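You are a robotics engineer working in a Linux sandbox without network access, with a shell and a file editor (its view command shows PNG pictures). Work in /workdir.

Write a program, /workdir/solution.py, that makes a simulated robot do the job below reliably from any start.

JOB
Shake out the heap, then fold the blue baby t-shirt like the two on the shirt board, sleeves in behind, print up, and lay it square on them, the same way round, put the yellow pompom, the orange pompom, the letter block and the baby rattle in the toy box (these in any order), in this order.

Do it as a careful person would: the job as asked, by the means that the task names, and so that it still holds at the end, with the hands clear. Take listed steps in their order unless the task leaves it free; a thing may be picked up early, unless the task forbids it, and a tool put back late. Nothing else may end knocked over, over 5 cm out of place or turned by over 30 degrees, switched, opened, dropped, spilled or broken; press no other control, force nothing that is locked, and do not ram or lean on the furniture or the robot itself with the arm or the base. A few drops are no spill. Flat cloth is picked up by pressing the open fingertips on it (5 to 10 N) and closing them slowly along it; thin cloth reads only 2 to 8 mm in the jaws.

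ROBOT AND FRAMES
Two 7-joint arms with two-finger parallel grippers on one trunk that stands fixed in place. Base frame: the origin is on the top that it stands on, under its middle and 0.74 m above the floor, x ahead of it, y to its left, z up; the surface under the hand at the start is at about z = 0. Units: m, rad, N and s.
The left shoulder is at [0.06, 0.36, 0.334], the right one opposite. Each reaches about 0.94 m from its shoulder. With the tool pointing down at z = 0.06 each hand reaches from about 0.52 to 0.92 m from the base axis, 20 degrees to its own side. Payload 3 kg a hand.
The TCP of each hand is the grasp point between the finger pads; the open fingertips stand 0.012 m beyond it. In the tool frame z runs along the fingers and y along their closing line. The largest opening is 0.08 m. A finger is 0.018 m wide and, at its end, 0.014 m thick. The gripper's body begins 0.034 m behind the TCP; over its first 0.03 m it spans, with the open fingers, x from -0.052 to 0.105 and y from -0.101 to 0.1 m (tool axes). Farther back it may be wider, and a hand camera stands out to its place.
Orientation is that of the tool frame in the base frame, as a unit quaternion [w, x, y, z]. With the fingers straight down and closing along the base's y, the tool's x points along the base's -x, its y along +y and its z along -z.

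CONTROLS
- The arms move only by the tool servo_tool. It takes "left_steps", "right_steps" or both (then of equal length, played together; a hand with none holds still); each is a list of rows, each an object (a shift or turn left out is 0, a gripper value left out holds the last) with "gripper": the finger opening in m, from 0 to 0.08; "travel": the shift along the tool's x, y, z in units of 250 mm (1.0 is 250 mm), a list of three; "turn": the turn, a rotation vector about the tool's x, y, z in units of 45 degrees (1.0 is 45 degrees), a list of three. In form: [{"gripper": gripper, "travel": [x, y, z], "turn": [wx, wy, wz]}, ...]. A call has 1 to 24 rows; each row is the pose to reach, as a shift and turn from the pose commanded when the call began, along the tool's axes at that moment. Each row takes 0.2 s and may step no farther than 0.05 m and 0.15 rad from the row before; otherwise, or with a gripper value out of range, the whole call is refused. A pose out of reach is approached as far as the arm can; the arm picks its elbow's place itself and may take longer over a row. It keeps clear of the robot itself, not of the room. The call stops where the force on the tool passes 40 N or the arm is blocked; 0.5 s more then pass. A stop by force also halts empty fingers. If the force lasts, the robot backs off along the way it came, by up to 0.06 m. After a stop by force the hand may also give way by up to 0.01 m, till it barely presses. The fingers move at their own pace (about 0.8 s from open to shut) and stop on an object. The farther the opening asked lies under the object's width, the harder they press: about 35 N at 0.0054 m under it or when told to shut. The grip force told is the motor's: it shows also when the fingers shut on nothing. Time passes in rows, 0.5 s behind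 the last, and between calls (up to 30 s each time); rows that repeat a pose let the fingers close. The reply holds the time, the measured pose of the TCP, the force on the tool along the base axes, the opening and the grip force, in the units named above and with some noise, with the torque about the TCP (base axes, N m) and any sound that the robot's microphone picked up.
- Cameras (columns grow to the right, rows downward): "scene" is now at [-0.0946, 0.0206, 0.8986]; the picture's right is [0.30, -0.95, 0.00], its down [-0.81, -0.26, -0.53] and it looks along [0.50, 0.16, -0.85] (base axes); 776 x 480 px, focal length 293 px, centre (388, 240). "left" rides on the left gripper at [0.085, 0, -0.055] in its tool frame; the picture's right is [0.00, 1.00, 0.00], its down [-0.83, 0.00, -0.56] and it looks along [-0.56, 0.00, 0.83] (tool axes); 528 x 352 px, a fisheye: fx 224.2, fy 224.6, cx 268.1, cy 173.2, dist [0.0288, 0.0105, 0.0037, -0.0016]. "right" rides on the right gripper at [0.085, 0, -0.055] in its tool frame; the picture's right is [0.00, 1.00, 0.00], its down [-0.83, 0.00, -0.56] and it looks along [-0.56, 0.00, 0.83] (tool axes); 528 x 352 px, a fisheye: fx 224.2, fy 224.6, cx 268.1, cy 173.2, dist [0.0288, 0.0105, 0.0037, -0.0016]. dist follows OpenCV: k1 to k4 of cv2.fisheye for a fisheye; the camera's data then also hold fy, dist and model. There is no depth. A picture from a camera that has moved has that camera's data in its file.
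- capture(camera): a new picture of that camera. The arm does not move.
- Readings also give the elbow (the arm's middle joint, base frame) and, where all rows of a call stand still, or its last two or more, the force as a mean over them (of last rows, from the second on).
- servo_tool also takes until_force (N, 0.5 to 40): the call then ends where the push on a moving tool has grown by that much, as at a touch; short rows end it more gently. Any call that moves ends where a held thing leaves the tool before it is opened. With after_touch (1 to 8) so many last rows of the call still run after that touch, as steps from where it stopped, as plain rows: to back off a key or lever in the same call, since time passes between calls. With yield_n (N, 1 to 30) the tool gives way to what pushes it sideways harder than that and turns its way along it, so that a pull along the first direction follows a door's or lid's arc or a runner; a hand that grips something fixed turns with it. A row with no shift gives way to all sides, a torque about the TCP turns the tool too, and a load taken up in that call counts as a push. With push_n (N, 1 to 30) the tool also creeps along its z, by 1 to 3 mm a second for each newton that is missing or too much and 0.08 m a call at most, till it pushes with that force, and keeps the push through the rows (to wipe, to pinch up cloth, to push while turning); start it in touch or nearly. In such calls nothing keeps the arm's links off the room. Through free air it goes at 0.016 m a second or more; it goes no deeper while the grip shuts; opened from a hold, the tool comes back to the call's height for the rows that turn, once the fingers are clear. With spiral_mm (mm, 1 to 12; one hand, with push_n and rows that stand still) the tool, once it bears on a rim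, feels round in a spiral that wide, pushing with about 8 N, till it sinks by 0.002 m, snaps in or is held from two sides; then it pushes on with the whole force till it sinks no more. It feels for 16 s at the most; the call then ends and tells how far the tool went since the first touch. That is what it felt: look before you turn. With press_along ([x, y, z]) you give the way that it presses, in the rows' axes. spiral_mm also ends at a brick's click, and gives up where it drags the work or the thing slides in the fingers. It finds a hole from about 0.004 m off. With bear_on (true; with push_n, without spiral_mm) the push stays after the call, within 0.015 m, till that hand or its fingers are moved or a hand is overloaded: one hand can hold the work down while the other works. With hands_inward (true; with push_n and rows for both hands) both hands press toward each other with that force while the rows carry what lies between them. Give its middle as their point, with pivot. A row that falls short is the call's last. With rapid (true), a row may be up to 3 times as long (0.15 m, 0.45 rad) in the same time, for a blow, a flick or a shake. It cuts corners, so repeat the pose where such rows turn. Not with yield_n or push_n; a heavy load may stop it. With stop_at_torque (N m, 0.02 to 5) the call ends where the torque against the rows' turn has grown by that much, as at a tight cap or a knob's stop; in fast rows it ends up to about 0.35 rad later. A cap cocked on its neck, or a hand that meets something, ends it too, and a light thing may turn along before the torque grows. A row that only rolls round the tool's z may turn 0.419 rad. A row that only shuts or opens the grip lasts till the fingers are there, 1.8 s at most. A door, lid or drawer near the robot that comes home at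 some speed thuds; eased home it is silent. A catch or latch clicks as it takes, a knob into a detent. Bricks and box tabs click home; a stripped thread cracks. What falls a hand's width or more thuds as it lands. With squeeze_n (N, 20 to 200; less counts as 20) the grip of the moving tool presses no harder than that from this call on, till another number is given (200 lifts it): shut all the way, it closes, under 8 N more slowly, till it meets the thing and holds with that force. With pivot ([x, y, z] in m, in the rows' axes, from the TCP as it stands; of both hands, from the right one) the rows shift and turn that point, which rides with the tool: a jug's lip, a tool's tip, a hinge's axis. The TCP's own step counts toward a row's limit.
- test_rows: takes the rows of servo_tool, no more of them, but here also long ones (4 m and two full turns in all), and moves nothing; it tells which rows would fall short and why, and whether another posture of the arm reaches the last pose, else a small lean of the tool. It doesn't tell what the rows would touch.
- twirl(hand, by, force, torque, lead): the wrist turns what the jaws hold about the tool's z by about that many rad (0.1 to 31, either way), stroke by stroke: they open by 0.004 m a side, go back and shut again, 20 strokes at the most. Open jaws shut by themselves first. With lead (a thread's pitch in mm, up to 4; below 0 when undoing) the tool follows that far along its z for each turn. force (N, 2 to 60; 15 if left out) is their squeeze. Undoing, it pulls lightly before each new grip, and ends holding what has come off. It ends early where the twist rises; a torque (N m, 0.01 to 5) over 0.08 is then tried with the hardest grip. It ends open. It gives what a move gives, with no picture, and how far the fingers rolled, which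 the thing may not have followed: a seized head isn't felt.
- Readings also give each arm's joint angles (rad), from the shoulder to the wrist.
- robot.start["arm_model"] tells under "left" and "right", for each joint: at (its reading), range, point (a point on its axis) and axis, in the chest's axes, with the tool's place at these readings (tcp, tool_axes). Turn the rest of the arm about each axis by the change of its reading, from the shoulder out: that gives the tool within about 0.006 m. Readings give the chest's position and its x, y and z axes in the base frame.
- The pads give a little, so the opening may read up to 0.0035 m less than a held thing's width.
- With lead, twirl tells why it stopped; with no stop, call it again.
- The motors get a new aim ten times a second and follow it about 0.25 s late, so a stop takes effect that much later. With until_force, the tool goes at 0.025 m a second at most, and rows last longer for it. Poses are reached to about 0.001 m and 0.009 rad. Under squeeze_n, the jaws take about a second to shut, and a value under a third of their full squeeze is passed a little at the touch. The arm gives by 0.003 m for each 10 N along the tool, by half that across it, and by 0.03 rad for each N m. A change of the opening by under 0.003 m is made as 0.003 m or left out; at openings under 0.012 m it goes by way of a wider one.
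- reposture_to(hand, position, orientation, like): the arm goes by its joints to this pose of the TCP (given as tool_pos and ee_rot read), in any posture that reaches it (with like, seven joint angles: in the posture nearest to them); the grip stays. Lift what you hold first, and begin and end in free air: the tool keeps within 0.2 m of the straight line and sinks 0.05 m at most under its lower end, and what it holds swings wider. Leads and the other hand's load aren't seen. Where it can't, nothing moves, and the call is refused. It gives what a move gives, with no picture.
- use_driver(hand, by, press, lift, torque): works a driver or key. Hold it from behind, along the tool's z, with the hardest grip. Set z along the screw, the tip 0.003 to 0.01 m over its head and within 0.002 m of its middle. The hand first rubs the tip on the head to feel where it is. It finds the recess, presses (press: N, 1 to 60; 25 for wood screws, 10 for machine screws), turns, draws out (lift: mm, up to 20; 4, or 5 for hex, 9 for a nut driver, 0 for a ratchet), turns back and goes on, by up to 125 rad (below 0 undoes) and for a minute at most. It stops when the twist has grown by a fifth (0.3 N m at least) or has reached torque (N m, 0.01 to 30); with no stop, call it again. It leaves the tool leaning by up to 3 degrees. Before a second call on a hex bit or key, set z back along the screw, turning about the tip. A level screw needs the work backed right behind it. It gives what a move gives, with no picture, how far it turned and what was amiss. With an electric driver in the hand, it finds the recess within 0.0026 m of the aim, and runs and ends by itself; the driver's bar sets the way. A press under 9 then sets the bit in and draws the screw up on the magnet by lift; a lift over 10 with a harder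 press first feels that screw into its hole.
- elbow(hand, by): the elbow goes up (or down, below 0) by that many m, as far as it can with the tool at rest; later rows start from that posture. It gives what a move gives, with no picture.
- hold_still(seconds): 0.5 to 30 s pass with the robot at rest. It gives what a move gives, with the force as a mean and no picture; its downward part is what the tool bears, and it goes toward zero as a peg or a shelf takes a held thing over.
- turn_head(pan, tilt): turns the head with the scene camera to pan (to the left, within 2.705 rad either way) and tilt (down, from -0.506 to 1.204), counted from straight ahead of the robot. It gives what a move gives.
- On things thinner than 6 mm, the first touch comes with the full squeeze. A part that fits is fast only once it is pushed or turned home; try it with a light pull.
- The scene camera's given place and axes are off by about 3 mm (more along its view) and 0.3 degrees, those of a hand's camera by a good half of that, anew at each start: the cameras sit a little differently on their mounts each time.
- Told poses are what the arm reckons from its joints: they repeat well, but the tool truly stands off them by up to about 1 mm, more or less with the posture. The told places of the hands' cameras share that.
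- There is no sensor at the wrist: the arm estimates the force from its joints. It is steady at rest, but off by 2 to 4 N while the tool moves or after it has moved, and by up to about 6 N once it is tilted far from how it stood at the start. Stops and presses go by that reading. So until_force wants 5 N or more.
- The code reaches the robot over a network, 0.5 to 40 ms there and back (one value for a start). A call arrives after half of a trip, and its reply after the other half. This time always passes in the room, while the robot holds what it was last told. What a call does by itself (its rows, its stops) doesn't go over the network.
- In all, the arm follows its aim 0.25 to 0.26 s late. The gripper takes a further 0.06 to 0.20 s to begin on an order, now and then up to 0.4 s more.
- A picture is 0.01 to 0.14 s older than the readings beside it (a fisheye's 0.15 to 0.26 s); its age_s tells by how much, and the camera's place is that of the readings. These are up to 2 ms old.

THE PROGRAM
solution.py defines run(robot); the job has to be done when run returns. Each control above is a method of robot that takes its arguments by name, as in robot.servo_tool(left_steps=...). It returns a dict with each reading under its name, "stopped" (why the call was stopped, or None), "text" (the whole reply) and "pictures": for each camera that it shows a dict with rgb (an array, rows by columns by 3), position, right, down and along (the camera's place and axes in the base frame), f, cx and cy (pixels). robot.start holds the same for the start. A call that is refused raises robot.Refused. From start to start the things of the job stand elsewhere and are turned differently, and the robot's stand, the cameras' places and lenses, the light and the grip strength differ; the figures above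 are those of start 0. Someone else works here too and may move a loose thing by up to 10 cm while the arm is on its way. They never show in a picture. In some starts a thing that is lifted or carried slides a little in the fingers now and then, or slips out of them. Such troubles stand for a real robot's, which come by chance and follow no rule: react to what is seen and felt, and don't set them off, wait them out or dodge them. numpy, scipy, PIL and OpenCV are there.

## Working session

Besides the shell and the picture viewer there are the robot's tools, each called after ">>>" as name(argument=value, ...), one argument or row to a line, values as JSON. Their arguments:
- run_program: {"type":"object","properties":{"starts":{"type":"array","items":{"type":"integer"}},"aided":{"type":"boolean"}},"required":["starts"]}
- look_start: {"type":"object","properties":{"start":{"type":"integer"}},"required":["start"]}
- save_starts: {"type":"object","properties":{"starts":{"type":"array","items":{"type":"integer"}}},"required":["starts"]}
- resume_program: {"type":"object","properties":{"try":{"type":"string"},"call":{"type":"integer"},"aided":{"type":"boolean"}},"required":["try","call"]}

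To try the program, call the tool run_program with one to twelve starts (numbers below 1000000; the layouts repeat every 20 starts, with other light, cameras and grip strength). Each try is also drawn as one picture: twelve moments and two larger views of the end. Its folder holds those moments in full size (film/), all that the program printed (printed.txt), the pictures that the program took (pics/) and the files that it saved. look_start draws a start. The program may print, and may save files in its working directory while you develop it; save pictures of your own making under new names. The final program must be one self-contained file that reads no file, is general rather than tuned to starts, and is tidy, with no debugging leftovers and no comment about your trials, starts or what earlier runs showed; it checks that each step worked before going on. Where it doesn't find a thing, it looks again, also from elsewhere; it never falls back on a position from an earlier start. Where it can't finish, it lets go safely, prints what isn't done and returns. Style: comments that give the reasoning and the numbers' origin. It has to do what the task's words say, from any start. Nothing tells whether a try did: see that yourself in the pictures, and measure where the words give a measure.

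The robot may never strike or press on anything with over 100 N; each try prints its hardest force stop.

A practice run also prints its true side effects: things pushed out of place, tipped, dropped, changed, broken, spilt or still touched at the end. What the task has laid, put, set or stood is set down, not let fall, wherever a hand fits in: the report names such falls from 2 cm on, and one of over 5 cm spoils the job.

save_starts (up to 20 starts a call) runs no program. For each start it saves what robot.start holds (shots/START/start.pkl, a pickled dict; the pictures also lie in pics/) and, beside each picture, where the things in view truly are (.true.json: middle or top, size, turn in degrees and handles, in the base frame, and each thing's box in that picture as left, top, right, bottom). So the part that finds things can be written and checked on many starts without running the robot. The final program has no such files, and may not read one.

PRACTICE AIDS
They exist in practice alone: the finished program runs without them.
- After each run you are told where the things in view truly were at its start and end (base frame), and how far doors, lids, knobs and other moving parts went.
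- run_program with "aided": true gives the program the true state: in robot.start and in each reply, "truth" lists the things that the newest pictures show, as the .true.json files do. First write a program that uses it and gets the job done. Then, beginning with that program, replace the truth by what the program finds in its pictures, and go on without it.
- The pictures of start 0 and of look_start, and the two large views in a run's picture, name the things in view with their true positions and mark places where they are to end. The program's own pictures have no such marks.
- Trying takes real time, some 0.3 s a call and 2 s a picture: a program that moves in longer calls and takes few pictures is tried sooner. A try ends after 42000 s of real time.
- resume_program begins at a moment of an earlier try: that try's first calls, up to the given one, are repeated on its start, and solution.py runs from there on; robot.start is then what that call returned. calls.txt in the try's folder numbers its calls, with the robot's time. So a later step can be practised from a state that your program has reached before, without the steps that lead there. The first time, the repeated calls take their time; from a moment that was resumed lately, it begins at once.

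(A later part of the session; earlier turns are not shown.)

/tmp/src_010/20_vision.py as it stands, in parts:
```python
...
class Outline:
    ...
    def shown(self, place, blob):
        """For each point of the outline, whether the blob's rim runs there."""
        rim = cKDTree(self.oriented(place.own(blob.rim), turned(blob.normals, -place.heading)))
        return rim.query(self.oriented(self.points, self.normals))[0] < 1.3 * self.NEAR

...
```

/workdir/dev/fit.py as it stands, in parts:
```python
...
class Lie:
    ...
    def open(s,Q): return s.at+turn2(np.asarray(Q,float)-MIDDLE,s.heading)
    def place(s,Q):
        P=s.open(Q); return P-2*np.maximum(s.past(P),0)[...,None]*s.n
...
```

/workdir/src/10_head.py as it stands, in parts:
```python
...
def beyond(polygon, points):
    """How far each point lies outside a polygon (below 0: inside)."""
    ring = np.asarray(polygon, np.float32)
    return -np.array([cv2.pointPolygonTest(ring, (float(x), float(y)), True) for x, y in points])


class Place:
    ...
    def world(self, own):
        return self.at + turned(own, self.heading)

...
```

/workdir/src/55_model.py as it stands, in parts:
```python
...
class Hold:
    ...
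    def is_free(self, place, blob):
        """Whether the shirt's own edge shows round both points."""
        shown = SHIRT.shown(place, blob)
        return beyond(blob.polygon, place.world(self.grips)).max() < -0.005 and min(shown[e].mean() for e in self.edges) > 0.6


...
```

```bash
cd /workdir; cat src/60_shirt.py
```

```text
# ---------------------------------------------------------------- handling the shirt

class Shirt:
    """Everything that is done to the blue shirt."""

    def __init__(self, rig, desk):
        self.rig, self.desk, self.plan = rig, desk, Planner(desk)
        self.holding, self.shaken, self.tolerated = set(), False, 0.02 ** 2

    # ---- looking

    def seen_by(self, cameras, z=0.004):
        blob = TopView([self.rig.picture(camera) for camera in cameras], z).shirt()
        if blob is None:
            raise Setback('the shirt is not in view')
        return blob

    def look(self):
        """The shirt from the head, with the arms out of the way; failing that, from a hand."""
        self.rig.park()
        try:
            return self.seen_by(['scene'])
        except Setback:
            self.rig.move({'left': Pose((0.3, 0.2), 0.45, -0.5), 'right': Pose((0.3, -0.3), 0.45, 0)}, rest=1)
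            return self.seen_by(HANDS)

    def look_closely(self, place):
        """The whole shirt from both hands, one over each end; their cameras are the better aligned."""
        ends = left_first(place.world([(0.02, 0), (0.31, 0)]))
        self.rig.move(self.plan.carried(self.plan.pinch(ends, place.heading + np.pi / 2)[1], ends, 0.27)[1], rest=1)
        blob = self.seen_by(HANDS)
        return SHIRT.settle(place, blob), blob

    # ---- handling cloth

    def pinch(self, blob, poses, out, ground=0.0, bite=BITE):
        """Pinch the edge of the cloth at one or two poses, which were planned on `blob`.

        A last look from just above puts them right; the correction is given back as a function of points.
        """
        self.rig.move(each(poses, lambda pose: astride(pose, out).raised(ground + 0.14)), rest=1)
        near = self.seen_by(poses, ground + 0.004)
        known = Outline(blob.polygon - blob.centre)
        shift = known.settle(Place(blob.centre, 0), near)
        if np.mean(np.abs(beyond(known.polygon, shift.own(near.rim))) < 0.008) < 0.6:
            shift = Place(blob.centre, 0)

        def corrected(points):
            return shift.world(points - blob.centre)

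        out += shift.heading
        for hand, pose in poses.items():
            ray = corrected(pose.at) + np.arange(-0.06, 0.05, 0.002)[:, None] * unit(out)
            cloth = np.nonzero(beyond(near.polygon, ray) < 0)[0]
            if not len(cloth) or cloth[-1] == len(ray) - 1:
                raise Setback('the edge of the shirt is no longer where it was seen')
            poses = {**poses, hand: pose.but(at=ray[cloth[-1]] - bite * unit(out), facing=pose.facing + shift.heading)}
        self.rig.move(each(poses, lambda pose: astride(pose, out).raised(ground + 0.04)))
        self.rig.feel_down(each(poses, lambda pose: astride(pose, out).raised(ground + 0.006)))
        # The hand follows the closing jaws so that the inner finger stands still and drags nothing.
        paths = {}
        for hand in poses:
            start = self.rig.pose(hand)
            paths[hand] = [start.but(at=start.at - unit(out) * t * PINCH_OPENING / 2, grip=(1 - t) * PINCH_OPENING)
                           for t in (0, 0, 0.2, 0.4, 0.6, 0.8, 1)]
        self.holding |= set(poses)
        self.rig.play(paths, push_n=7)
        self.rig.grip(dict.fromkeys(poses, 0))
        self.check_hold()
        return {hand: pose.but(z=self.rig.pose(hand).z, grip=0) for hand, pose in poses.items()}, corrected

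    def check_hold(self):
        # Empty jaws read 0; the thinnest hold reads 0.002.
        if any(self.rig.opening(hand) < 0.001 for hand in self.holding):
            raise Setback('the cloth is not in the jaws')

    def carry(self, goals, **options):
        self.rig.move(goals, **options)
        self.check_hold()

    def release(self, hands):
        self.rig.grip(dict.fromkeys(hands, 0.03))
        self.holding -= set(hands)
        self.rig.move({hand: self.rig.pose(hand).raised(self.rig.pose(hand).z + 0.09) for hand in hands})

    def shake(self, times):
        """Jerk the hands up and down by 0.1, as fast as rows go."""
        paths = {}
        for hand in self.holding:
            pose = self.rig.pose(hand)
            paths[hand] = [pose.but(z=pose.z + 0.1), pose] * times + [pose]
        self.rig.play(paths, rapid=True)
        self.check_hold()

    def put_down(self):
        """After a setback: free the hands, laying what still hangs in them down along the lane."""
        held = [hand for hand in self.holding if self.rig.opening(hand) > 0.001 and self.rig.pose(hand).z > 0.1][:1]
        free = [hand for hand in HANDS if hand not in held]
        self.holding = set()
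        self.rig.grip(dict.fromkeys(free, PINCH_OPENING))
        self.rig.park(free)
        for hand in held:
            pose, facing = self.rig.pose(hand), -0.6 if hand == 'left' else 0.6
            with contextlib.suppress(Setback):
                self.rig.move({hand: [pose.but(z=0.45, lean=(0, 0)), Pose((0.53, self.desk.lane), 0.45, facing),
                                      Pose((0.3, self.desk.lane), 0.06, facing)]})
            self.release([hand])

    # ---- shaking out

    def pinch_tip(self, hand, blob, merit, bite=BITE):
        """Pinch the shirt at the best point of its rim that the hand has room for."""
        tried = []
        for point in blob.rim[np.argsort(-merit(blob.rim))]:
            if any(length(point - other) < 0.025 for other in tried):
                continue
            tried.append(point)
            out = bearing(point - blob.points[length(blob.points - point) < 0.045].mean(0))
            at = point - bite * unit(out)
            pose = Pose(at, PINCH_HEIGHT, facing_for(hand, at, out, like=-0.5 if hand == 'left' else 0.4))
            start = astride(pose, out)
            if (hand_room(self.desk.room, start) > 0.004 and self.desk.room(start.at, 0.005) > -0.004
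                    and self.rig.reaches({hand: [start.raised(0.14), start, pose]})):
                return self.pinch(blob, {hand: pose}, out, bite=bite)[0][hand]
        raise Setback('no edge of the shirt can be reached')

    def loosen(self, blob):
        """Lift the heap by its rim, shake it and draw it toward the robot: a corner trails farthest."""
        lane = self.desk.lane
        self.rig.move({'left': Pose(blob.centre - 0.02 * unit(-0.5), 0.28, -0.5, PINCH_OPENING)}, rest=1)
        blob = self.seen_by(['left'], 0.012)
        # A deep grip would lift the heap as a clump, so the point that stands out most is taken.
        pose = self.pinch_tip('left', blob, lambda rim: length(rim - blob.centre), bite=0.03)
        high = Pose((0.53, lane), 0.47, -0.6)
        self.carry({'left': [pose.but(z=0.15), high]})
        self.shake(3)
        self.shaken = True
        self.carry({'left': [high.but(z=0.36), high.but(at=(0.21, lane), z=0.04)]})
        self.release(['left'])

    def stretch_out(self, blob, toward):
        """Hang the shirt from the corner that lies farthest `toward`, then from that and the lowest one.

        Laid down from there it is smooth, with at most a fold along the line between the two.
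        """
        lane, far = self.desk.lane, min(self.desk.wall - 0.11, 0.65)
        pose = self.pinch_tip('right', blob, lambda rim: rim @ unit(toward))
        # From corner to corner the shirt is 0.43 long.
        high = Pose((0.25, lane), 0.5, 0.3)
        self.carry({'right': [pose.but(z=0.15), high]})
        self.shake(3)
        self.carry({'right': [high.but(at=(0.22, lane), z=0.44), Pose((far, lane), 0.05, 0)]})
        near = self.pinch_tip('left', self.seen_by(['scene'], 0.008), lambda rim: -rim[:, 0])
        apart = length(near.at - (far, lane))
        # The left hand draws back till the cloth is taut.
        right = Pose((far - 0.03, lane + 0.12), 0.36, 0)
        left = near.but(at=right.at - (apart - 0.02, 0), z=right.z)
        self.carry({'left': [near.but(z=0.1), left], 'right': [Pose((far - 0.01, lane), 0.12, 0), right]})
        self.rig.play(self.rig.paths({'left': left.but(at=left.at - (min(0.07, 0.415 - apart), 0))}, 0.01, 0.1), until_force=5)
        poses = {'left': left.but(at=self.rig.pose('left').at + (0.008, 0)), 'right': right}
        # It is planned for as if held by the sleeves, when most of it hangs under the hands.
        hold = Hold(*[(0.235, side * length(poses['left'].at - right.at) / 2) for side in (1, -1)])
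        for cost, target, ends, way in self.plan.landings(hold, hold.grips, poses, (False, True))[:12]:
            lifting, laying = self.plan.laying(poses, ends, way, hold.drop)
            if self.rig.reaches({hand: lifting[hand] + laying[hand] for hand in HANDS}):
                note('stretch to', target.world((0.17, 0)), np.degrees(target.heading).round(), 'cost', np.sqrt(cost).round(3))
                return self.lay(lifting, laying)
        raise Setback('there is no room to lay the shirt down')

    # ---- laying out flat, print down

    def lay(self, lifting, laying):
        self.carry(lifting)
        self.shake(2)
        self.carry(laying, step=0.035)
        self.release(HANDS)

    def lay_out(self, place, blob, hold):
        """Take a hold and lay the shirt anew, from the hem with the print down; False if there is no way to."""
        flips, out, options = [print_is_up(place, blob)] if hold is HEM else [False, True], place.heading + hold.out, []
        for cost, poses, grips in self.plan.takings(place, hold):
            if min(hand_room(self.desk.room, astride(pose, out)) for pose in poses.values()) > -0.004:
                options += [(cost + more, *landing, poses) for more, *landing in self.plan.landings(hold, grips, poses, flips)[:6]]
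        for cost, target, ends, way, poses in sorted(options, key=lambda option: option[0]):
            lifting, laying = self.plan.laying(poses, ends, way, hold.drop)
            starts = each(poses, lambda pose: astride(pose, out))
            if self.rig.reaches({hand: [starts[hand].raised(0.14), starts[hand], *lifting[hand], *laying[hand]] for hand in HANDS}):
                self.tolerated = (np.sqrt(self.plan.folding(target)) + 0.02) ** 2
                note('lay_out', HOLDS.index(hold), 'flips', flips, 'from', place.world((0.17, 0)), np.degrees(place.heading).round(), 'to', target.world((0.17, 0)), np.degrees(target.heading).round(), 'cost', np.sqrt(cost).round(3), 'crossing', np.degrees([crossing(points_of(poses)), crossing(ends)]).round())
                self.lay(*self.plan.laying(self.pinch(blob, poses, out)[0], ends, way, hold.drop))
                return True
        note('no way for hold', HOLDS.index(hold), len(options))
        return False

    def open_out(self):
        """Shake the shirt out and bring it to lie flat and print down; gives its place."""
        layings = 0
        for _ in range(ROUNDS):
            try:
                blob = self.look()
                places = SHIRT.find(blob)
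                place = places[0]
                # A fold across the shirt lets either end match the outline, so close rivals count too.
                places = [rival for rival in places if SHIRT.score(rival, blob) > 0.55 * SHIRT.score(place, blob)]
                holds = [(hold, free) for hold in HOLDS for free in [p for p in places if hold.is_free(p, blob)][:1]]
                note('open_out: area', round(blob.area, 4), 'shown', SHIRT.shown(place, blob).mean().round(2), 'flat', lies_flat(place, blob), 'up', print_is_up(place, blob), 'holds', [HOLDS.index(h) for h, _ in holds], 'cost', np.sqrt(self.plan.folding(place)).round(3), 'at', place.world((0.17, 0)), np.degrees(place.heading).round())
                if self.shaken:
                    if lies_flat(place, blob) and not print_is_up(place, blob) and self.plan.folding(place) < self.tolerated:
                        return place
                    if layings < 4 and any(self.lay_out(free, blob, hold) for hold, free in holds):
                        layings += 1
                        continue
                layings, toward = 0, np.pi / 2
                # Even folded twice the shirt covers more than this.
                if not self.shaken or blob.area < 0.033:
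                    self.loosen(blob)
                    blob, toward = self.look(), 0
                self.stretch_out(blob, toward)
            except Setback as setback:
                report(setback)
                self.put_down()
        raise GiveUp('the shirt could not be laid out flat')

    # ---- folding

    def turn_over(self, poses, crease, layers):
        """Carry pinched cloth over a crease to its mirror image, in an arc flat enough to leave it slack."""
        goals = {}
        for hand, pose in poses.items():
            end = mirrored(pose.at, crease)
            middle, rise = (pose.at + end) / 2, max(0.35 * length(end - pose.at), 0.03)
            # Each layer of the shirt lies about 0.005 thick.
            low = FINGERTIP + 0.005 * (layers + 1)
            goals[hand] = [pose.but(at=middle + (pose.at - middle) * np.cos(t), z=pose.z + (low - pose.z) * t / np.pi + rise * np.sin(t))
                           for t in np.linspace(0, np.pi, 7)[1:]]
        self.carry(goals, step=0.03)
        self.rig.picture('scene')  # dev
        self.release(poses)

    def fold_sides(self, place):
        """Turn both sides in, sleeves and all; gives the place and the look of the strip."""
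        place, blob = self.look_closely(place)
        for layers, side in enumerate((1, -1), 1):
            for attempt in range(2):
                _, poses, crease, out = self.plan.side_fold(place, side)
                poses, corrected = self.pinch(blob, poses, out)
                self.turn_over(poses, corrected(crease), layers)
                place, blob = self.look_closely(place)
                edges = np.array([np.max(side * span(place, blob, a, a + 0.06)[:, 1]) for a in np.arange(0, 0.3, 0.06)])
                note('side', side, 'edges', edges, 'length', span(place, blob)[:, 0])
                if edges.max() < 0.1 and edges[2:].min() > 0.06:
                    break
                if edges.max() < 0.18: break  # dev
                if attempt or edges.max() < 0.18:
                    raise Setback('a side of the shirt did not fold in straight')
        return place, blob

    def fold_across(self, place, blob):
        """Bring the hem up to the collar; gives the place of the bundle, whose print is underneath."""
        hem, collar = span(place, blob)[:, 0]
        at, out = place.world((hem + BITE, span(place, blob, last=hem + 0.05)[:, 1].mean())), place.heading + np.pi
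        options = [(hand, Pose(at, PINCH_HEIGHT + 0.003, out + turn)) for hand in HANDS for turn in (-np.pi / 2, np.pi / 2)]
        options.sort(key=lambda option: abs(wrist_turn(*option)) + length(at - SHOULDER[option[0]]))
        crease = place.world([((hem + collar) / 2 + CROSS_CREASE - SHIRT_LENGTH / 2, b) for b in (0, 1)])
        self.rig.park()
        for hand, pose in options:
            goals = [astride(pose, out).raised(0.14), astride(pose, out), pose.but(at=mirrored(at, crease), z=0.04)]
            if abs(wrist_turn(hand, pose)) < WRIST_RANGE and hand_room(self.desk.room, goals[1]) > -0.004 and self.rig.reaches({hand: goals}):
                break
        else:
            raise Setback('the hem cannot be reached')
        poses, corrected = self.pinch(blob, {hand: pose}, out)
        self.turn_over(poses, corrected(crease), 4)
        return Place(place.world((collar - PILE_SIZE[0] / 2, 0)), place.heading)

    # ---- onto the pile

    def measure_bundle(self, place, ground):
        """Look down on the folded shirt from the right hand; gives its place, its sides and the blob."""
        facing = facing_for('right', place.at, place.heading)
        self.rig.move({'left': PARKED['left'], 'right': Pose(place.at - 0.05 * unit(facing), ground + 0.3, facing, PINCH_OPENING)}, rest=1)
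        blob = self.seen_by(['right'], ground + 0.012)
        if not blob.whole:
            raise Setback('the folded shirt is not where it was left')
        place = BUNDLE.settle(Place(blob.centre, place.heading), blob)
        low, high = span(place, blob)
        note('bundle', place.world((low + high) / 2), np.degrees(place.heading).round(1), 'sides', high - low, 'fill', round(blob.area / np.prod(high - low), 2))
        return Place(place.world((low + high) / 2), place.heading), high - low, blob

    def find_pile_again(self):
        for shift in (0, -0.08, 0.08):
            self.rig.move({'right': Pose(self.desk.pile.at + (shift, -0.07), 0.38, np.pi / 2)}, rest=1)
            pile = find_pile([self.rig.picture('right')])
            if pile:
                return pile
        raise Setback('the pile of folded shirts was not found')

    def lay_on_pile(self, place, sides, blob, ground, aim, flip):
        """Hang the bundle from the middle of its fold and draw it onto the pile, collar end first.

        The face that leads comes to lie underneath, so the hand's turn decides which face ends on top.
        """
        out, drop = place.heading + np.pi, sides[0] - BITE
        at, back = place.world((BITE - sides[0] / 2, 0)), unit(aim.heading)
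        turn = aim.heading - place.heading + np.pi * flip
        end_at, low = aim.world((BITE - sides[0] / 2, 0)), PILE_TOP + FINGERTIP + 0.012

        def paths(pose, lean):
            end = Pose(end_at, low + 0.08 * lean, pose.facing + turn, 0, lean * unit(bearing(end_at - SHOULDER['right'])))
            behind = end.but(at=end_at + (drop + 2 * DRAG) * back, z=PILE_TOP + drop + 0.06, lean=(0, 0))
            lifting = [pose.but(z=pose.z + 0.04), pose.but(at=pose.at - drop / 2 * unit(out), z=behind.z, lean=(0, 0)), behind]
            return lifting, [behind.but(z=behind.z - 0.025), end.but(at=end_at + DRAG * back, z=end.z + 0.02), end]

        # Close to its own foot the arm gets down only with the tool's top leaning outward.
        for lean, side in itertools.product((0, 0.1, 0.2, 0.3, 0.4), (1, -1)):
            first = facing_for('right', at, out)
            pose = Pose(at, ground + FINGERTIP, first + np.pi * (side < 0))
            lifting, laying = paths(pose, lean)
            if (all(abs(wrist_turn('right', p)) < WRIST_RANGE for p in (pose, *laying))
                    and self.rig.reaches({'right': [pose.raised(0.15), pose, *lifting, *laying, laying[-1].but(at=end_at - 0.008 * back)]})):
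                break
        else:
            raise Setback('the pile cannot be reached with the folded shirt')
        note('lay_on_pile lean', lean, 'aim', aim.at, np.degrees(aim.heading).round(1))
        poses, _ = self.pinch(blob, {'right': pose}, out, ground)
        lifting, laying = paths(poses['right'], lean)
        self.carry({'right': lifting}, step=0.03, rest=2)
        self.rig.picture('scene'); self.rig.picture('right')  # dev
        self.carry({'right': laying}, step=0.025)
        self.rig.picture('scene')  # dev
        self.release(['right'])

    def fold_and_pile(self):
        place = self.open_out()
        place, blob = self.fold_sides(place)
        place = self.fold_across(place, blob)
        self.rig.move({'left': PARKED['left']})
        pile = self.find_pile_again()
        place, sides, blob = self.measure_bundle(place, 0)
        self.lay_on_pile(place, sides, blob, 0, pile, True)
        place, sides, blob = self.measure_bundle(pile, PILE_TOP)
        note('on pile', pile.own(place.at), np.degrees(wrap(place.heading - pile.heading)).round(1))


ROUNDS = 6
```

```bash
cd /workdir; cat src/30_things.py src/70_toys.py; cat dev/log.py dev/e7.py; cat mock.py t_hold.py sheet.py build.sh common.py
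```

```text
# ---------------------------------------------------------------- the things on the desk

BOARD = Outline(rectangle(0.24, 0.21))      # the shirt board; its first axis points to the collars
PILE_SIZE, PILE_TOP = np.array([0.178, 0.163]), 0.046
BOX_SIZE, BOX_RIM, BOX_FLOOR = np.array([0.15, 0.18]), 0.056, 0.010
TOY_BOARD_TOP, TUB_RIM = 0.006, 0.07


def find_pile(pictures):
    """The place of the folded shirts, heading toward their collars, or None."""
    view, top = TopView(pictures, 0.005), TopView(pictures, PILE_TOP)
    # The grey shirts hardly differ from the desk, but they lie square and in the middle of their board.
    for blob in view.blobs(view.cardboard(), gap=0.03, least=0.004):
        hull = blob.hull()
        if not 0.7 < hull.area / (0.24 * 0.21) < 1.3:
            continue
        for place in BOARD.find(hull)[:1]:
            duck = place.own(GRID[top.duck()])
            duck = duck[(np.abs(duck) < PILE_SIZE / 2).all(1)]
            if BOARD.shown(place, hull).mean() > 0.55 and len(duck) > 150:
                # The print lies toward the fold, away from the collar.
                return Place(place.at, wrap(place.heading + np.pi * (duck[:, 0].mean() > 0)))
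    return None


def find_box(pictures):
    """The place of the toy box, heading away from the robot across its long sides, or None."""
    view = TopView(pictures, BOX_RIM)
    for blob in view.blobs(view.cardboard(), gap=0.006, least=0.02):
        body = cv2.morphologyEx(blob.mask.astype(np.uint8), cv2.MORPH_OPEN, square(11)) > 0
        for box in view.blobs(body, least=0.02)[:1]:
            if box.whole and view.cardboard()[box.mask].mean() > 0.55:
                place, miss = box.hull().cuboid(BOX_SIZE, TOY_BOARD_TOP, BOX_RIM)
                if miss < 0.005:
                    return place
    return None


class Toy:
    """A kind of toy: the width that the jaws meet, half its height and its outline from above."""

    def __init__(self, name, width, half_height, sides):
        self.name, self.width, self.half_height, self.sides = name, width, half_height, np.array(sides)


RATTLE = Toy('baby rattle', 0.013, 0.015, (0.094, 0.030))
BLOCK = Toy('letter block', 0.036, 0.018, (0.036, 0.036))
YELLOW = Toy('yellow pompom', 0.043, 0.022, (0.045, 0.045))
ORANGE = Toy('orange pompom', 0.043, 0.022, (0.045, 0.045))


def find_toys(pictures, box):
    """The places of the toys that show, on their board, near it or in the box."""
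    view = TopView(pictures, 0.025)
    own = box.own(GRID)
    about = (np.abs(own - (-0.09, 0)) < (0.32, 0.24)).all(-1)
    found = {}
    pompom = (view.yellow > 0.35) & about
    for toy, mask in ((YELLOW, pompom & (view.red > 0.11) & (view.red < 0.25)), (ORANGE, pompom & (view.red >= 0.25))):
        for blob in view.blobs(mask, least=0.0007)[:1]:
            if blob.whole and blob.area < 0.003:
                found[toy] = Place(blob.centre, 0)
    ends = view.blobs((view.red > 0.24) & (view.yellow < 0.22) & about, gap=0.006, least=0.00025)[:2]
    if len(ends) == 2 and all(end.whole for end in ends) and 0.055 < length(ends[0].centre - ends[1].centre) < 0.09:
        found[RATTLE] = Place((ends[0].centre + ends[1].centre) / 2, bearing(ends[0].centre - ends[1].centre))
    # The green letters and frames make the block yellower for its red than cardboard and the rattle's handle.
    wood = (view.yellow > 0.07) & (view.yellow < 0.33) & (view.warm > 0) & about
    for toy, place in found.items():
        wood &= (np.abs(place.own(GRID)) > toy.sides / 2 + 0.002).any(-1)
    lettered = cv2.morphologyEx((wood & (view.yellow - view.red > 0.085)).astype(np.uint8), cv2.MORPH_OPEN, square(2))
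    for blob in view.blobs(wood & (cv2.dilate(lettered, square(3)) > 0), least=0.0009):
        if blob.whole and blob.area < 0.005:
            top = TOY_BOARD_TOP + 2 * BLOCK.half_height
            place, miss = blob.hull().cuboid(BLOCK.sides, TOY_BOARD_TOP, top)
            if miss < 0.005:
                # The frame on its top face tells the heading better than the silhouette does.
                found[BLOCK] = Place(place.at, TopView(pictures, top).square_edges(place.at, 0.012, 0.023))
                break
    return found


def find_tub_side(pictures, box):
    """The y of the right side of the sewing tub, which stands behind the box and is grey like the desk.

    Its rim shows as a thin bright line along x. If it doesn't, the side is put at the end of the search.
    """
    view = TopView(pictures, TUB_RIM)
    rows, ys = np.abs(GRID[:, 0, 0] - box.at[0] - 0.19) < 0.04, GRID[0, :, 1]
    brightness = np.log(view.rgb[rows].mean((0, 2)) + 1)
    ridge = brightness - (np.roll(brightness, 3) + np.roll(brightness, -3)) / 2
    ridge[np.abs(ys - box.at[1] + 0.115) > 0.075] = 0
    return ys[ridge.argmax()] - 0.004 if ridge.max() > 0.03 else box.at[1] - 0.19


# ---------------------------------------------------------------- the toys

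# Where each toy goes in the box (its axes) and the bearing along which the jaws close there. The
# fingers then have room beside every toy in turn; the pompoms, which roll, come last.
SLOTS = {RATTLE: ((0, -0.042), np.pi / 2), BLOCK: ((-0.008, 0.058), 0),
         YELLOW: ((0.04, 0.018), np.pi / 2), ORANGE: ((-0.04, 0.018), np.pi / 2)}
BOX_INSIDE = BOX_SIZE - 0.006
CARRY_HEIGHT = 0.105    # a held toy hangs up to 0.03 under the TCP and has to clear the rim
RELEASE = 0.013         # the jaws open this much wider than a toy's unsqueezed width to let it go
LEANS = (0, -0.15, 0.15, -0.3, 0.3, -0.45, 0.45)    # about the closing line, so both fingertips stay level


def ease(pose):
    """How easy a pose is for the right arm, on the scale of a gap in m.

    Its wrist, 0.25 up the tool, is best 0.22 or more from the left shoulder and within 0.76 of its own.
    """
    wrist = pose.at + 0.25 * pose.lean
    excess = max(0.22 - length(wrist - SHOULDER['left']), 0) + max(length(wrist - SHOULDER['right']) - 0.76, 0)
    return -0.1 * excess - 0.008 * length(pose.lean) - 0.001 * abs(wrist_turn('right', pose))


def footprint(toy, flare):
    """Points round a held toy and the fingers, with y along the closing line; fingers thicken upward."""
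    fingers = edge_points(rectangle(0.018, toy.width + RELEASE + 2 * flare), 0.009)[0]
    if toy in (YELLOW, ORANGE):
        return np.vstack([fingers, toy.sides[0] / 2 * unit(np.arange(12) * np.pi / 6)])
    return np.vstack([fingers, edge_points(rectangle(*toy.sides), 0.009)[0]])


def gap_to_toys(points, toys):
    gaps = [length(points - place.at) - toy.sides[0] / 2 if toy in (YELLOW, ORANGE) else gap_to(place, toy.sides, points)
            for toy, place in toys.items()]
    return np.min([np.ones(points.shape[:-1]), *gaps], 0).min(-1)


class Toys:
    """The right hand carries the toys, since they lie too near the left arm's foot. The left one watches."""

    def __init__(self, rig, desk):
        self.rig, self.desk, self.box = rig, desk, desk.box
        self.places, self.set_down = {}, {}

    def in_box(self, place):
        return gap_to(self.box, BOX_INSIDE, place.at) < 0

    def ground(self, place):
        if self.in_box(place):
            return BOX_FLOOR
        return TOY_BOARD_TOP if gap_to(self.desk.toy_board, (0.35, 0.2), place.at) < 0 else 0.0

    def overview(self, shift):
        """Find the box and the toys from the right hand; the other cameras fill in what it misses."""
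        self.rig.move({'right': Pose(self.box.at + (-0.09, -0.15) + shift, 0.34, np.pi / 2),
                       'left': Pose(self.box.at + (-0.03, 0.33), 0.4, -np.pi / 2, lean=(0, 0.25))}, rest=1)
        box, self.places = None, {}
        for camera in ('right', 'left', 'scene'):
            pictures = [self.rig.picture(camera)]
            box = box or find_box(pictures)
            self.places = {**find_toys(pictures, box or self.box), **self.places}
            if box and len(self.places) == len(SLOTS):
                break
        if box is None:
            raise Setback('the toy box was not found')
        self.box = box
        # A toy that was felt to land in the box and shows nowhere else lies hidden behind a wall.
        for toy, own in self.set_down.items():
            self.places.setdefault(toy, Place(box.world(own.at), box.heading + own.heading))

    def room(self, others):
        toys = [(place, toy.sides, self.ground(place) + 2 * toy.half_height) for toy, place in others.items()]
        return functools.partial(room_among, [*self.desk.fixed, (self.box, BOX_SIZE, BOX_RIM), *toys])

    def best(self, options, height):
        """Of (merit, pose) pairs, the best pose that the arm can come down to from that height."""
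        options = [(merit + ease(pose), pose) for merit, pose in options if abs(wrist_turn('right', pose)) < WRIST_RANGE]
        for _, pose in sorted(options, key=lambda option: -option[0])[:20]:
            if self.rig.reaches({'right': [pose.raised(height), pose]}):
                return pose
        raise Setback('a toy or its place in the box is out of reach')

    def grasp_pose(self, toy):
        """A pose with room for the hand and for the fingers, which open to 0.011 a side of the toy."""
        place, opening, count = self.places[toy], toy.width + 0.022, {RATTLE: 2, BLOCK: 4}.get(toy, 16)
        others = {other: at for other, at in self.places.items() if other is not toy}
        # The TCP stays high enough for the gripper's body to pass over the box's rim.
        z = self.ground(place) + max(toy.half_height, 0.021) + (0.006 if toy is BLOCK else 0)
        options = []
        for facing, lean in itertools.product(place.heading + 2 * np.pi * np.arange(count) / count, LEANS):
            pose = Pose(place.at, z, facing, opening, lean * unit(facing))
            fingers = Place(pose.at, facing).world(edge_points(rectangle(0.018, opening + 0.04))[0])
            walls = np.abs(gap_to(self.box, BOX_SIZE, fingers)).min()
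            if hand_room(self.room(others), pose) > 0.004:
                options.append((min(gap_to_toys(fingers, others), walls, 0.012), pose))
        return self.best(options, 0.14)

    def pick(self, toy):
        """Grasp a toy where the hand's own camera has just seen it; gives the pose of the grasp."""
        for _ in range(3):
            pose = self.grasp_pose(toy)
            self.rig.move({'right': pose.raised(0.14)}, rest=1)
            seen = find_toys([self.rig.picture('right')], self.box).get(toy)
            if seen is None:
                raise Setback(f'the {toy.name} is no longer where it was seen')
            self.places[toy] = seen
            askew = wrap(seen.heading - pose.facing, np.pi if toy is RATTLE else np.pi / 2) * (toy in (RATTLE, BLOCK))
            if length(seen.at - pose.at) < 0.015 and abs(askew) < 0.3:
                break
        pose = pose.but(at=seen.at, facing=pose.facing + askew, lean=turned(pose.lean, askew))
        self.rig.move({'right': pose.raised(0.075)})
        self.rig.feel_down({'right': pose})
        if self.rig.pose('right').z > pose.z + 0.005:
            raise Setback(f'the hand stopped short of the {toy.name}')
        self.rig.grip({'right': 0})
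        # A pompom squeezes to half its width; a block that reads too wide is held by its corners.
        if not self.holds(toy) or self.rig.opening('right') > toy.width + 0.007:
            raise Setback(f'the jaws did not get the {toy.name}')
        return pose.but(grip=0)

    def holds(self, toy):
        return self.rig.opening('right') > 0.25 * toy.width

    def slot(self, toy, grasp):
        """Where to set the toy down: near its slot, but clear of the walls and of what is in the box."""
        own, closing = SLOTS[toy]
        others = {other: at for other, at in self.places.items() if other is not toy}
        spots = self.box.world(np.stack(np.meshgrid(*[np.arange(-0.064, 0.065, 0.004)] * 2), -1).reshape(-1, 2))
        z, options = grasp.z - self.ground(self.places[toy]) + BOX_FLOOR, []
        # A pompom may be set down at any lean; the others keep near the lean that they were taken at.
        taken = float(grasp.lean @ unit(grasp.facing))
        for quarter in range(4):
            facing = self.box.heading + closing + (quarter + 1) * np.pi / 2
            low, high = (spots[:, None] + turned(footprint(toy, flare), facing) for flare in (0.018, 0.026))
            gap = np.minimum(gap_to_toys(low, others), -gap_to(self.box, BOX_INSIDE, high).max(1))
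            merit = np.minimum(gap, 0.007) - 0.05 * length(spots - self.box.world(own)) - 0.003 * (quarter % 2)
            for lean in LEANS if toy in (YELLOW, ORANGE) else taken + np.array([0, -0.12, 0.12]):
                pose = Pose((0, 0), z, facing, 0, lean * unit(facing))
                merits = np.where(hand_room(self.room(others), pose, spots) > 0.002, merit, -1)
                if merits.max() > -0.02:
                    options.append((merits.max(), pose.but(at=spots[merits.argmax()])))
        return self.best(options, CARRY_HEIGHT)

    def lower(self, pose):
        """Lower a held toy till it touches; gives how far over the pose that was."""
        self.rig.feel_down({'right': pose.raised(pose.z - 0.004)})
        return self.rig.pose('right').z - pose.z

    def let_go(self, opening):
        self.rig.grip({'right': opening})
        self.rig.move({'right': self.rig.pose('right').raised(0.14)})

    def watch(self):
        """The cardboard round the box as the left hand sees it."""
        view = TopView([self.rig.picture('left')], BOX_RIM)
        return (view.cardboard() & view.seen & (gap_to(self.box, BOX_SIZE, GRID) < 0.1)).astype(np.uint8)

    def carry(self, toy):
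        self.set_down.pop(toy, None)
        before = cv2.dilate(self.watch(), square(5))
        grasp = self.pick(toy)
        try:
            self.rig.move({'right': grasp.raised(CARRY_HEIGHT)})
            pose = self.slot(toy, grasp)
            self.rig.move({'right': pose.raised(CARRY_HEIGHT)})
            # The hand hides much of the box now, but a box shifted by 0.02 shows more new cardboard than a toy has.
            if (self.watch() > before).sum() * CELL ** 2 > 0.003:
                raise Setback('the toy box has been moved')
            # A toy that has slid in the fingers touches early, but by less than another toy's height.
            if self.lower(pose) > 0.02 or not self.holds(toy):
                raise Setback(f'the {toy.name} did not get down into the box')
        except Setback:
            if self.holds(toy):
                self.rig.move({'right': [self.rig.pose('right').raised(CARRY_HEIGHT), grasp.raised(CARRY_HEIGHT)]})
                self.lower(grasp)
            raise
        self.set_down[toy] = Place(self.box.own(pose.at), pose.facing - self.box.heading)
        self.let_go(toy.width + RELEASE)

    def put_away(self):
        tries, missing = dict.fromkeys(SLOTS, 0), list(SLOTS)
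        shifts = itertools.cycle([(0.06, -0.05), (-0.06, -0.03), (0, 0.04)])
        shift = (0, 0)
        for _ in range(4 * len(SLOTS)):
            try:
                self.overview(shift)
                missing = [toy for toy in SLOTS if toy not in self.places or not self.in_box(self.places[toy])]
                if not missing:
                    return
                shown = [toy for toy in missing if toy in self.places]
                if not shown:
                    raise Setback('a toy was not found')
                toy = min(shown, key=lambda toy: tries[toy] // 2)
                tries[toy] += 1
                self.carry(toy)
                shift = (0, 0)
            except Setback as setback:
                report(setback)
                self.let_go(0.065)
                shift = next(shifts)
        raise GiveUp('not in the toy box: ' + ', '.join(toy.name for toy in missing))


# ---- development only
import time, json, os
_LOG = open('log.txt', 'a'); _T0 = time.time()
try: LANE = int(os.getcwd().split('start')[-1])
except ValueError: LANE = 0
np.set_printoptions(precision=3, suppress=True, linewidth=200)
def note(*a): print(*a, file=_LOG, flush=True)
_call = Rig.call
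_N = [0]
def _logged(self, tool, **kw):
    r = _call(self, tool, **kw); _N[0] += 1; l = self.state
    if tool == 'capture':
        note(f"   #{_N[0]} pic {kw['camera']}")
        for t in r.get('truth', []) or []:
            if 'blue' in t['name']: note('      truth', json.dumps({k: t[k] for k in t if k not in ('name', 'box')}).replace(' ', ''))
    elif tool == 'test_rows':
        if 'every row' not in r['text']: note(f'   #{_N[0]} test:', r['text'][:230].replace('\n', ' '))
    else:
        hs = [h for h in HANDS if h + '_steps' in kw] or HANDS
        note(f"   #{_N[0]} [{time.time()-_T0:.0f}s t={l['t']:.1f}]", tool if tool != 'servo_tool' else len(kw[hs[0] + '_steps']), *[k for k in kw if 'steps' not in k],
             ' '.join(f"{h[0]}:{np.round(l[h+'_tool_pos'],3).tolist()} Fz{l[h+'_force'][2]:.0f} w{l[h+'_gripper_width']*1000:.1f} g{l[h+'_grip_force']:.0f}".replace(', ', ',') for h in hs), (l['stopped'] or '')[:110])
    return r
Rig.call = _logged
def report(s): note('SETBACK', str(s)[:300])
import traceback
def run(robot):
    g=Rig(robot); d=survey(g); note('box',d.box.at,d.box.heading,'pile',d.pile.at,d.pile.heading,'lane',d.lane)
    S=Shirt(g,d)
    if LANE in (3,9,13): HOLDS.reverse(); note('HEM FIRST')
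    try:
        try:
            place=S.open_out(True)
        except GiveUp as e:
            note('GIVEUP',e); place=SHIRT.find(S.look())[0]
        note('STAGE sides')
        place,blob=S.fold_sides(place)
        note('STAGE across')
        place=S.fold_across(place,blob)
        g.move({'left':PARKED['left']})
        note('STAGE pile')
        pile=S.find_pile_again()
        place,sides,blob=S.measure_bundle(place,0)
        S.lay_on_pile(place,sides,blob,0,pile,True)
        place,sides,blob=S.measure_bundle(pile,PILE_TOP)
        note('on pile',pile.own(place.at),np.degrees(wrap(place.heading-pile.heading)).round(1))
    except Exception as e:
        note('FAILED',traceback.format_exc()[-600:])
        try: S.put_down()
        except Exception as e: note('put_down',e)
    note('STAGE toys')
    T=Toys(g,d)
    try:
        T.put_away(); note('done',{t.name:T.box.own(p.at) for t,p in T.places.items()})
    except Exception as e: note('GIVEUP',traceback.format_exc()[-600:])
# dry run of the program against a kinematic stand-in, to catch coding errors
import os,glob,sys,pickle,json,traceback; os.chdir('/tmp')
for f in sorted(glob.glob('/workdir/src/[1-8]*.py')): exec(open(f).read())
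sys.path.insert(0,'/workdir'); import common as C
np.set_printoptions(precision=3,suppress=True,linewidth=200)
note=print; LANE=0
src=open('/workdir/t_plan.py').read(); exec(src[src.index('PT='):src.index('if __name__')])
class Mock:
    class Refused(Exception): pass
    def __init__(s,st=0):
        s.start=pickle.load(open(f'/workdir/shots/{st}/start.pkl','rb')); s.st={k:v for k,v in s.start.items() if k!='pictures'}
        s.poly=None; s.z=0.004; s.rows=0; s.calls=0
        s.P={h:(np.array(s.st[h+'_tool_pos']),STRAIGHT_DOWN.copy()) for h in HANDS}
    def rep(s,**k):
        for h in HANDS:
            s.st[h+'_tool_pos']=s.P[h][0].tolist(); x,y,z,w=Rotation.from_matrix(s.P[h][1]).as_quat(); s.st[h+'_ee_rot']=[w,x,y,z]
        s.calls+=1
        return {**s.st,'stopped':None,'text':'every row is in reach',**k}
    def turn_head(s,**k): return s.rep()
    def hold_still(s,**k): return s.rep()
    def test_rows(s,**k): return {'text':'every row is in reach'}
    def servo_tool(s,left_steps=None,right_steps=None,rapid=False,**k):
        for h,rows in zip(HANDS,(left_steps,right_steps)):
            if not rows: continue
            assert len(rows)<=24
            p,R=s.P[h]; lp,lR=p,R
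            for r in rows:
                q=p+R@np.array(r.get('travel',[0,0,0]))*0.25; Q=R@Rotation.from_rotvec(np.array(r.get('turn',[0,0,0]))*np.pi/4).as_matrix()
                m=3 if rapid else 1
                if length(q-lp)>0.05*m or Rotation.from_matrix(lR.T@Q).magnitude()>0.15*m: raise s.Refused(f'row too long {length(q-lp)}')
                lp,lR=q,Q
                if 'gripper' in r: assert 0<=r['gripper']<=0.08; s.st[h+'_gripper_width']=max(r['gripper'],0.004)
            lp=lp.copy(); lp[2]=max(lp[2],0.012); s.P[h]=(lp,lR)
        s.rows+=len(left_steps or right_steps)+2.5
        return s.rep()
    def capture(s,camera):
        p=dict(s.start['pictures'][camera])
        if camera!='scene':
            t,R=s.P[camera]; p.update(position=t+R@[0.085,0,-0.055],right=R@[0,1,0],down=R@[-0.83,0,-0.56],along=R@[-0.56,0,0.83])
        im=np.full(p['rgb'].shape,150,np.uint8)
        for poly,col in s.poly:
            q=edge_points(poly,0.004)[0]; u,v=project(p,np.c_[q,np.full(len(q),s.z)])
            cv2.fillPoly(im,[np.round(np.c_[u-0.5,v-0.5]*16).astype(np.int32)],col,shift=4)
        p['rgb']=im; return s.rep(pictures={camera:p})
BLUE=(60,100,130)
def attempt(name,f):
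    r0=M.rows
    try: r=f(); print('OK',name,round((M.rows-r0)*0.2,1),'s'); return r
    except (Setback,GiveUp) as e: print('setback',name,e)
    except Exception: print('ERROR',name); traceback.print_exc()
if __name__=='__main__':
    M=Mock(0); g=Rig(M); d=desk(0); S=Shirt(g,d)
    P=Place((0.55,-0.3),np.radians(130)); M.poly=[(P.world(SHIRT.polygon),BLUE)]
    blob=attempt('look',S.look); place=SHIRT.find(blob)[0]
    attempt('loosen',lambda:S.loosen(blob)); attempt('stretch',lambda:S.stretch_out(blob,0))
    for h in HOLDS: print(attempt('lay',lambda:S.lay_out(place,blob,h)))
    P=Place((0.44,-0.35),np.radians(85)); M.poly=[(P.world(SHIRT.polygon),BLUE)]
    attempt('sides',lambda:S.fold_sides(P)); attempt('putdown',S.put_down)
    M.poly=[(P.world(rectangle(0.34,0.16)+(0.17,0)),BLUE)]
    place,blob=S.look_closely(P); B=attempt('across',lambda:S.fold_across(place,blob))
    M.poly=[(B.world(BUNDLE.polygon),BLUE)]
    place,sides,blob=attempt('measure',lambda:S.measure_bundle(B,0))
    attempt('pile',lambda:S.lay_on_pile(place,sides,blob,0,d.pile,True))
import glob,sys
for f in sorted(glob.glob('src/[1-6]*.py')): exec(open(f).read())
import common as C
ims=[]
for a in sys.argv[1:]:
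    r,ns=a.split(':')
    for n in ns.split(','):
        p=C.load_pic(f'runs/{r}/pics/{int(n):03d}_scene.png'); blob=TopView([p],0.004).shirt(); places=SHIRT.find(blob); place=places[0]
        places=[q for q in places if SHIRT.score(q,blob)>0.55*SHIRT.score(place,blob)]
        holds=[(h,f) for h in HOLDS for f in [q for q in places if h.is_free(q,blob)][:1]]
        im=np.clip(blob.view.rgb,0,255).astype(np.uint8).copy(); px=lambda w:np.round((CORNER-w)/CELL)[...,::-1].astype(np.int32)
        cv2.polylines(im,[px(place.world(SHIRT.polygon))],True,(255,255,255),1)
        for h,f in holds:
            col=[(255,0,0),(0,255,0),(255,0,255),(255,0,255)][HOLDS.index(h)]; g=px(f.world(h.grips)); cv2.line(im,tuple(map(int,g[0])),tuple(map(int,g[1])),col,1)
        c=px(blob.centre); im=np.pad(im,((130,130),(130,130),(0,0)))[c[1]:c[1]+260,c[0]:c[0]+260].copy()
        cv2.putText(im,f"{r[1:].replace('_start','s')} {n} {'FLAT' if lies_flat(place,blob) else ''} {'UP' if print_is_up(place,blob) else ''} {len(places)}",(2,254),0,0.45,(255,255,0),1); ims.append(im)
C.save('pics/a.png',C.tile(ims,6))
# contact sheet of a run's pictures as top views: sheet.py out.png run/start[:first-last][:cams] ...
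import sys,glob,re,os; from common import *
out=sys.argv[1]; ims=[]; RES=float(os.environ.get('RES',0.0022)); N=int(os.environ.get('N',5)); Z=float(os.environ.get('Z',0.004))
x0,x1,y0,y1=map(float,os.environ.get('BOX','0.12,0.78,-0.55,0.2').split(','))
for a in sys.argv[2:]:
    p=a.split(':'); lo,hi=(map(int,p[1].split('-')) if len(p)>1 and p[1] else (1,999)); cams=p[2].split(',') if len(p)>2 else ['scene']
    for f in sorted(glob.glob(f'runs/{p[0]}/pics/*.png')):
        m=re.match(r'(\d+)_(\w+)\.png',os.path.basename(f))
        if lo<=int(m[1])<=hi and m[2] in cams:
            P=load_pic(f)
            im=cv2.resize(P['rgb'],None,fx=float(os.environ['RAW']),fy=float(os.environ['RAW']),interpolation=cv2.INTER_AREA) if 'RAW' in os.environ else grid(ortho(P,x0,x1,y0,y1,Z,RES),x1,y1,RES)
            cv2.putText(im,f'{p[0][1:].replace("_start","s")} {m[1]}{m[2][0]}',(45,im.shape[0]-6),0,0.5,(255,255,0),1); ims.append(im)
save(out,tile(ims,N)); print(len(ims))
#!/bin/sh
cat src/[1-7]*.py dev/log.py dev/$1.py > solution.py && python3 -m pyflakes solution.py 2>/dev/null; python3 -c "import ast;ast.parse(open('solution.py').read())" && wc -l solution.py
import numpy as np, cv2, json, pickle
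def load_pic(path):
    d=json.load(open(path[:-4]+'.json'))
    for k in ('position','right','down','along','dist'):
        if k in d: d[k]=np.array(d[k],float)
    d['rgb']=cv2.cvtColor(cv2.imread(path),cv2.COLOR_BGR2RGB)
    return d
def project(p,P):
    P=np.asarray(P,float); d=P-p['position']
    x=d@p['right']; y=d@p['down']; z=d@p['along']
    if p.get('model')=='fisheye':
        r=np.hypot(x,y); th=np.arctan2(r,z); k=p['dist']; t2=th*th
        td=th*(1+t2*(k[0]+t2*(k[1]+t2*(k[2]+t2*k[3]))))
        s=td/np.maximum(r,1e-9)
        return np.stack([p['cx']+p['f']*x*s,p['cy']+p['fy']*y*s],-1)
    z=np.maximum(z,1e-6)
    return np.stack([p['cx']+p['f']*x/z,p['cy']+p['f']*y/z],-1)
def ortho(p,x0,x1,y0,y1,z=0,res=0.001):
    xs=np.arange(x1,x0,-res); ys=np.arange(y1,y0,-res)
    X,Y=np.meshgrid(xs,ys,indexing='ij')
    uv=project(p,np.stack([X,Y,np.full_like(X,z)],-1)).astype(np.float32)
    return cv2.remap(p['rgb'],uv[...,0]-0.5,uv[...,1]-0.5,cv2.INTER_CUBIC)
def grid(im,x1,y1,res,step=0.1):
    im=im.copy();H,W=im.shape[:2]
    for x in np.arange(-1,1.5,step):
        r=int(round((x1-x)/res))
        if 0<=r<H: cv2.line(im,(0,r),(8,r),(255,0,0),1); cv2.putText(im,f'{x:.2f}',(9,r+4),0,0.35,(255,0,0),1)
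    for y in np.arange(-1,1,step):
        c=int(round((y1-y)/res))
        if 0<=c<W: cv2.line(im,(c,0),(c,8),(255,0,0),1); cv2.putText(im,f'{y:.2f}',(c-14,19),0,0.35,(255,0,0),1)
    return im
def save(path,im): cv2.imwrite(path,cv2.cvtColor(im,cv2.COLOR_RGB2BGR))
def tile(ims,n):
    h=max(i.shape[0] for i in ims); w=max(i.shape[1] for i in ims)
    ims=[np.pad(i,((0,h-i.shape[0]),(0,w-i.shape[1]),(0,0))) for i in ims]
    while len(ims)%n: ims.append(np.zeros_like(ims[0]))
    return np.vstack([np.hstack(ims[k:k+n]) for k in range(0,len(ims),n)])
```

```bash
cd /workdir; ls runs; for r in runs/010_start*; do echo $r; grep -B3 "open_out" $r/log.txt | grep "pic scene" | awk '{print $1}' | tr '\n' ' '; echo; ls $r/pics | grep scene.png | tr '\n' ' '; echo; done
```

```text
002_start0
003_start10
003_start11
003_start12
003_start14
003_start17
003_start18
003_start2
003_start3
003_start5
003_start7
003_start8
003_start9
004_start0
005_start0
005_start17
005_start2
005_start3
005_start7
005_start8
006_start2
007_start3
008_start0
008_start1
009_start11
009_start12
009_start16
009_start2
009_start7
009_start8
010_start0
010_start12
010_start13
010_start3
010_start8
010_start9
011_start0
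011_start1
011_start2
011_start3
011_start4
011_start5
runs/010_start0
#5 #48 #94 #139 
000_scene.png 003_scene.png 005_scene.png 025_scene.png 039_scene.png 059_scene.png 082_scene.png 095_scene.png 114_scene.png 134_scene.png 146_scene.png 164_scene.png 184_scene.png 196_scene.png 211_scene.png 293_scene.png 
runs/010_start12
#5 #48 
000_scene.png 003_scene.png 005_scene.png 025_scene.png 039_scene.png 059_scene.png 
runs/010_start13
#5 #48 #75 #102 
000_scene.png 004_scene.png 006_scene.png 026_scene.png 040_scene.png 060_scene.png 075_scene.png 094_scene.png 107_scene.png 126_scene.png 138_scene.png 156_scene.png 
runs/010_start3
#5 #48 #75 #110 
000_scene.png 004_scene.png 006_scene.png 026_scene.png 040_scene.png 060_scene.png 074_scene.png 094_scene.png 115_scene.png 134_scene.png 148_scene.png 150_scene.png 155_scene.png 
runs/010_start8
#5 #48 #75 #92 
000_scene.png 003_scene.png 005_scene.png 025_scene.png 039_scene.png 059_scene.png 073_scene.png 093_scene.png 106_scene.png 108_scene.png 112_scene.png 125_scene.png 154_scene.png 221_scene.png 240_scene.png 
runs/010_start9
#5 #48 #94 #138 
000_scene.png 003_scene.png 005_scene.png 025_scene.png 039_scene.png 059_scene.png 082_scene.png 096_scene.png 115_scene.png 134_scene.png 146_scene.png 164_scene.png 184_scene.png 196_scene.png 213_scene.png 
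```

```bash
cd /workdir; python3 - <<'E'
import re
s=open('src/55_model.py').read()
s=s.replace("return beyond(blob.polygon, place.world(self.grips)).max() < -0.005 and min(shown[e].mean() for e in self.edges) > 0.6",
"return beyond(blob.polygon, place.world(self.grips)).max() < 0.008 and min(shown[e].mean() for e in self.edges) > 0.5")
open('src/55_model.py','w').write(s)
E
python3 t_hold.py 010_start0:59,114,164,211 010_start12:59 010_start13:60,94,126,156 010_start3:60,94,134,150 010_start8:59,93,108 010_start9:59,115,164,213 005_start17:59
```

```text
(no output)
```

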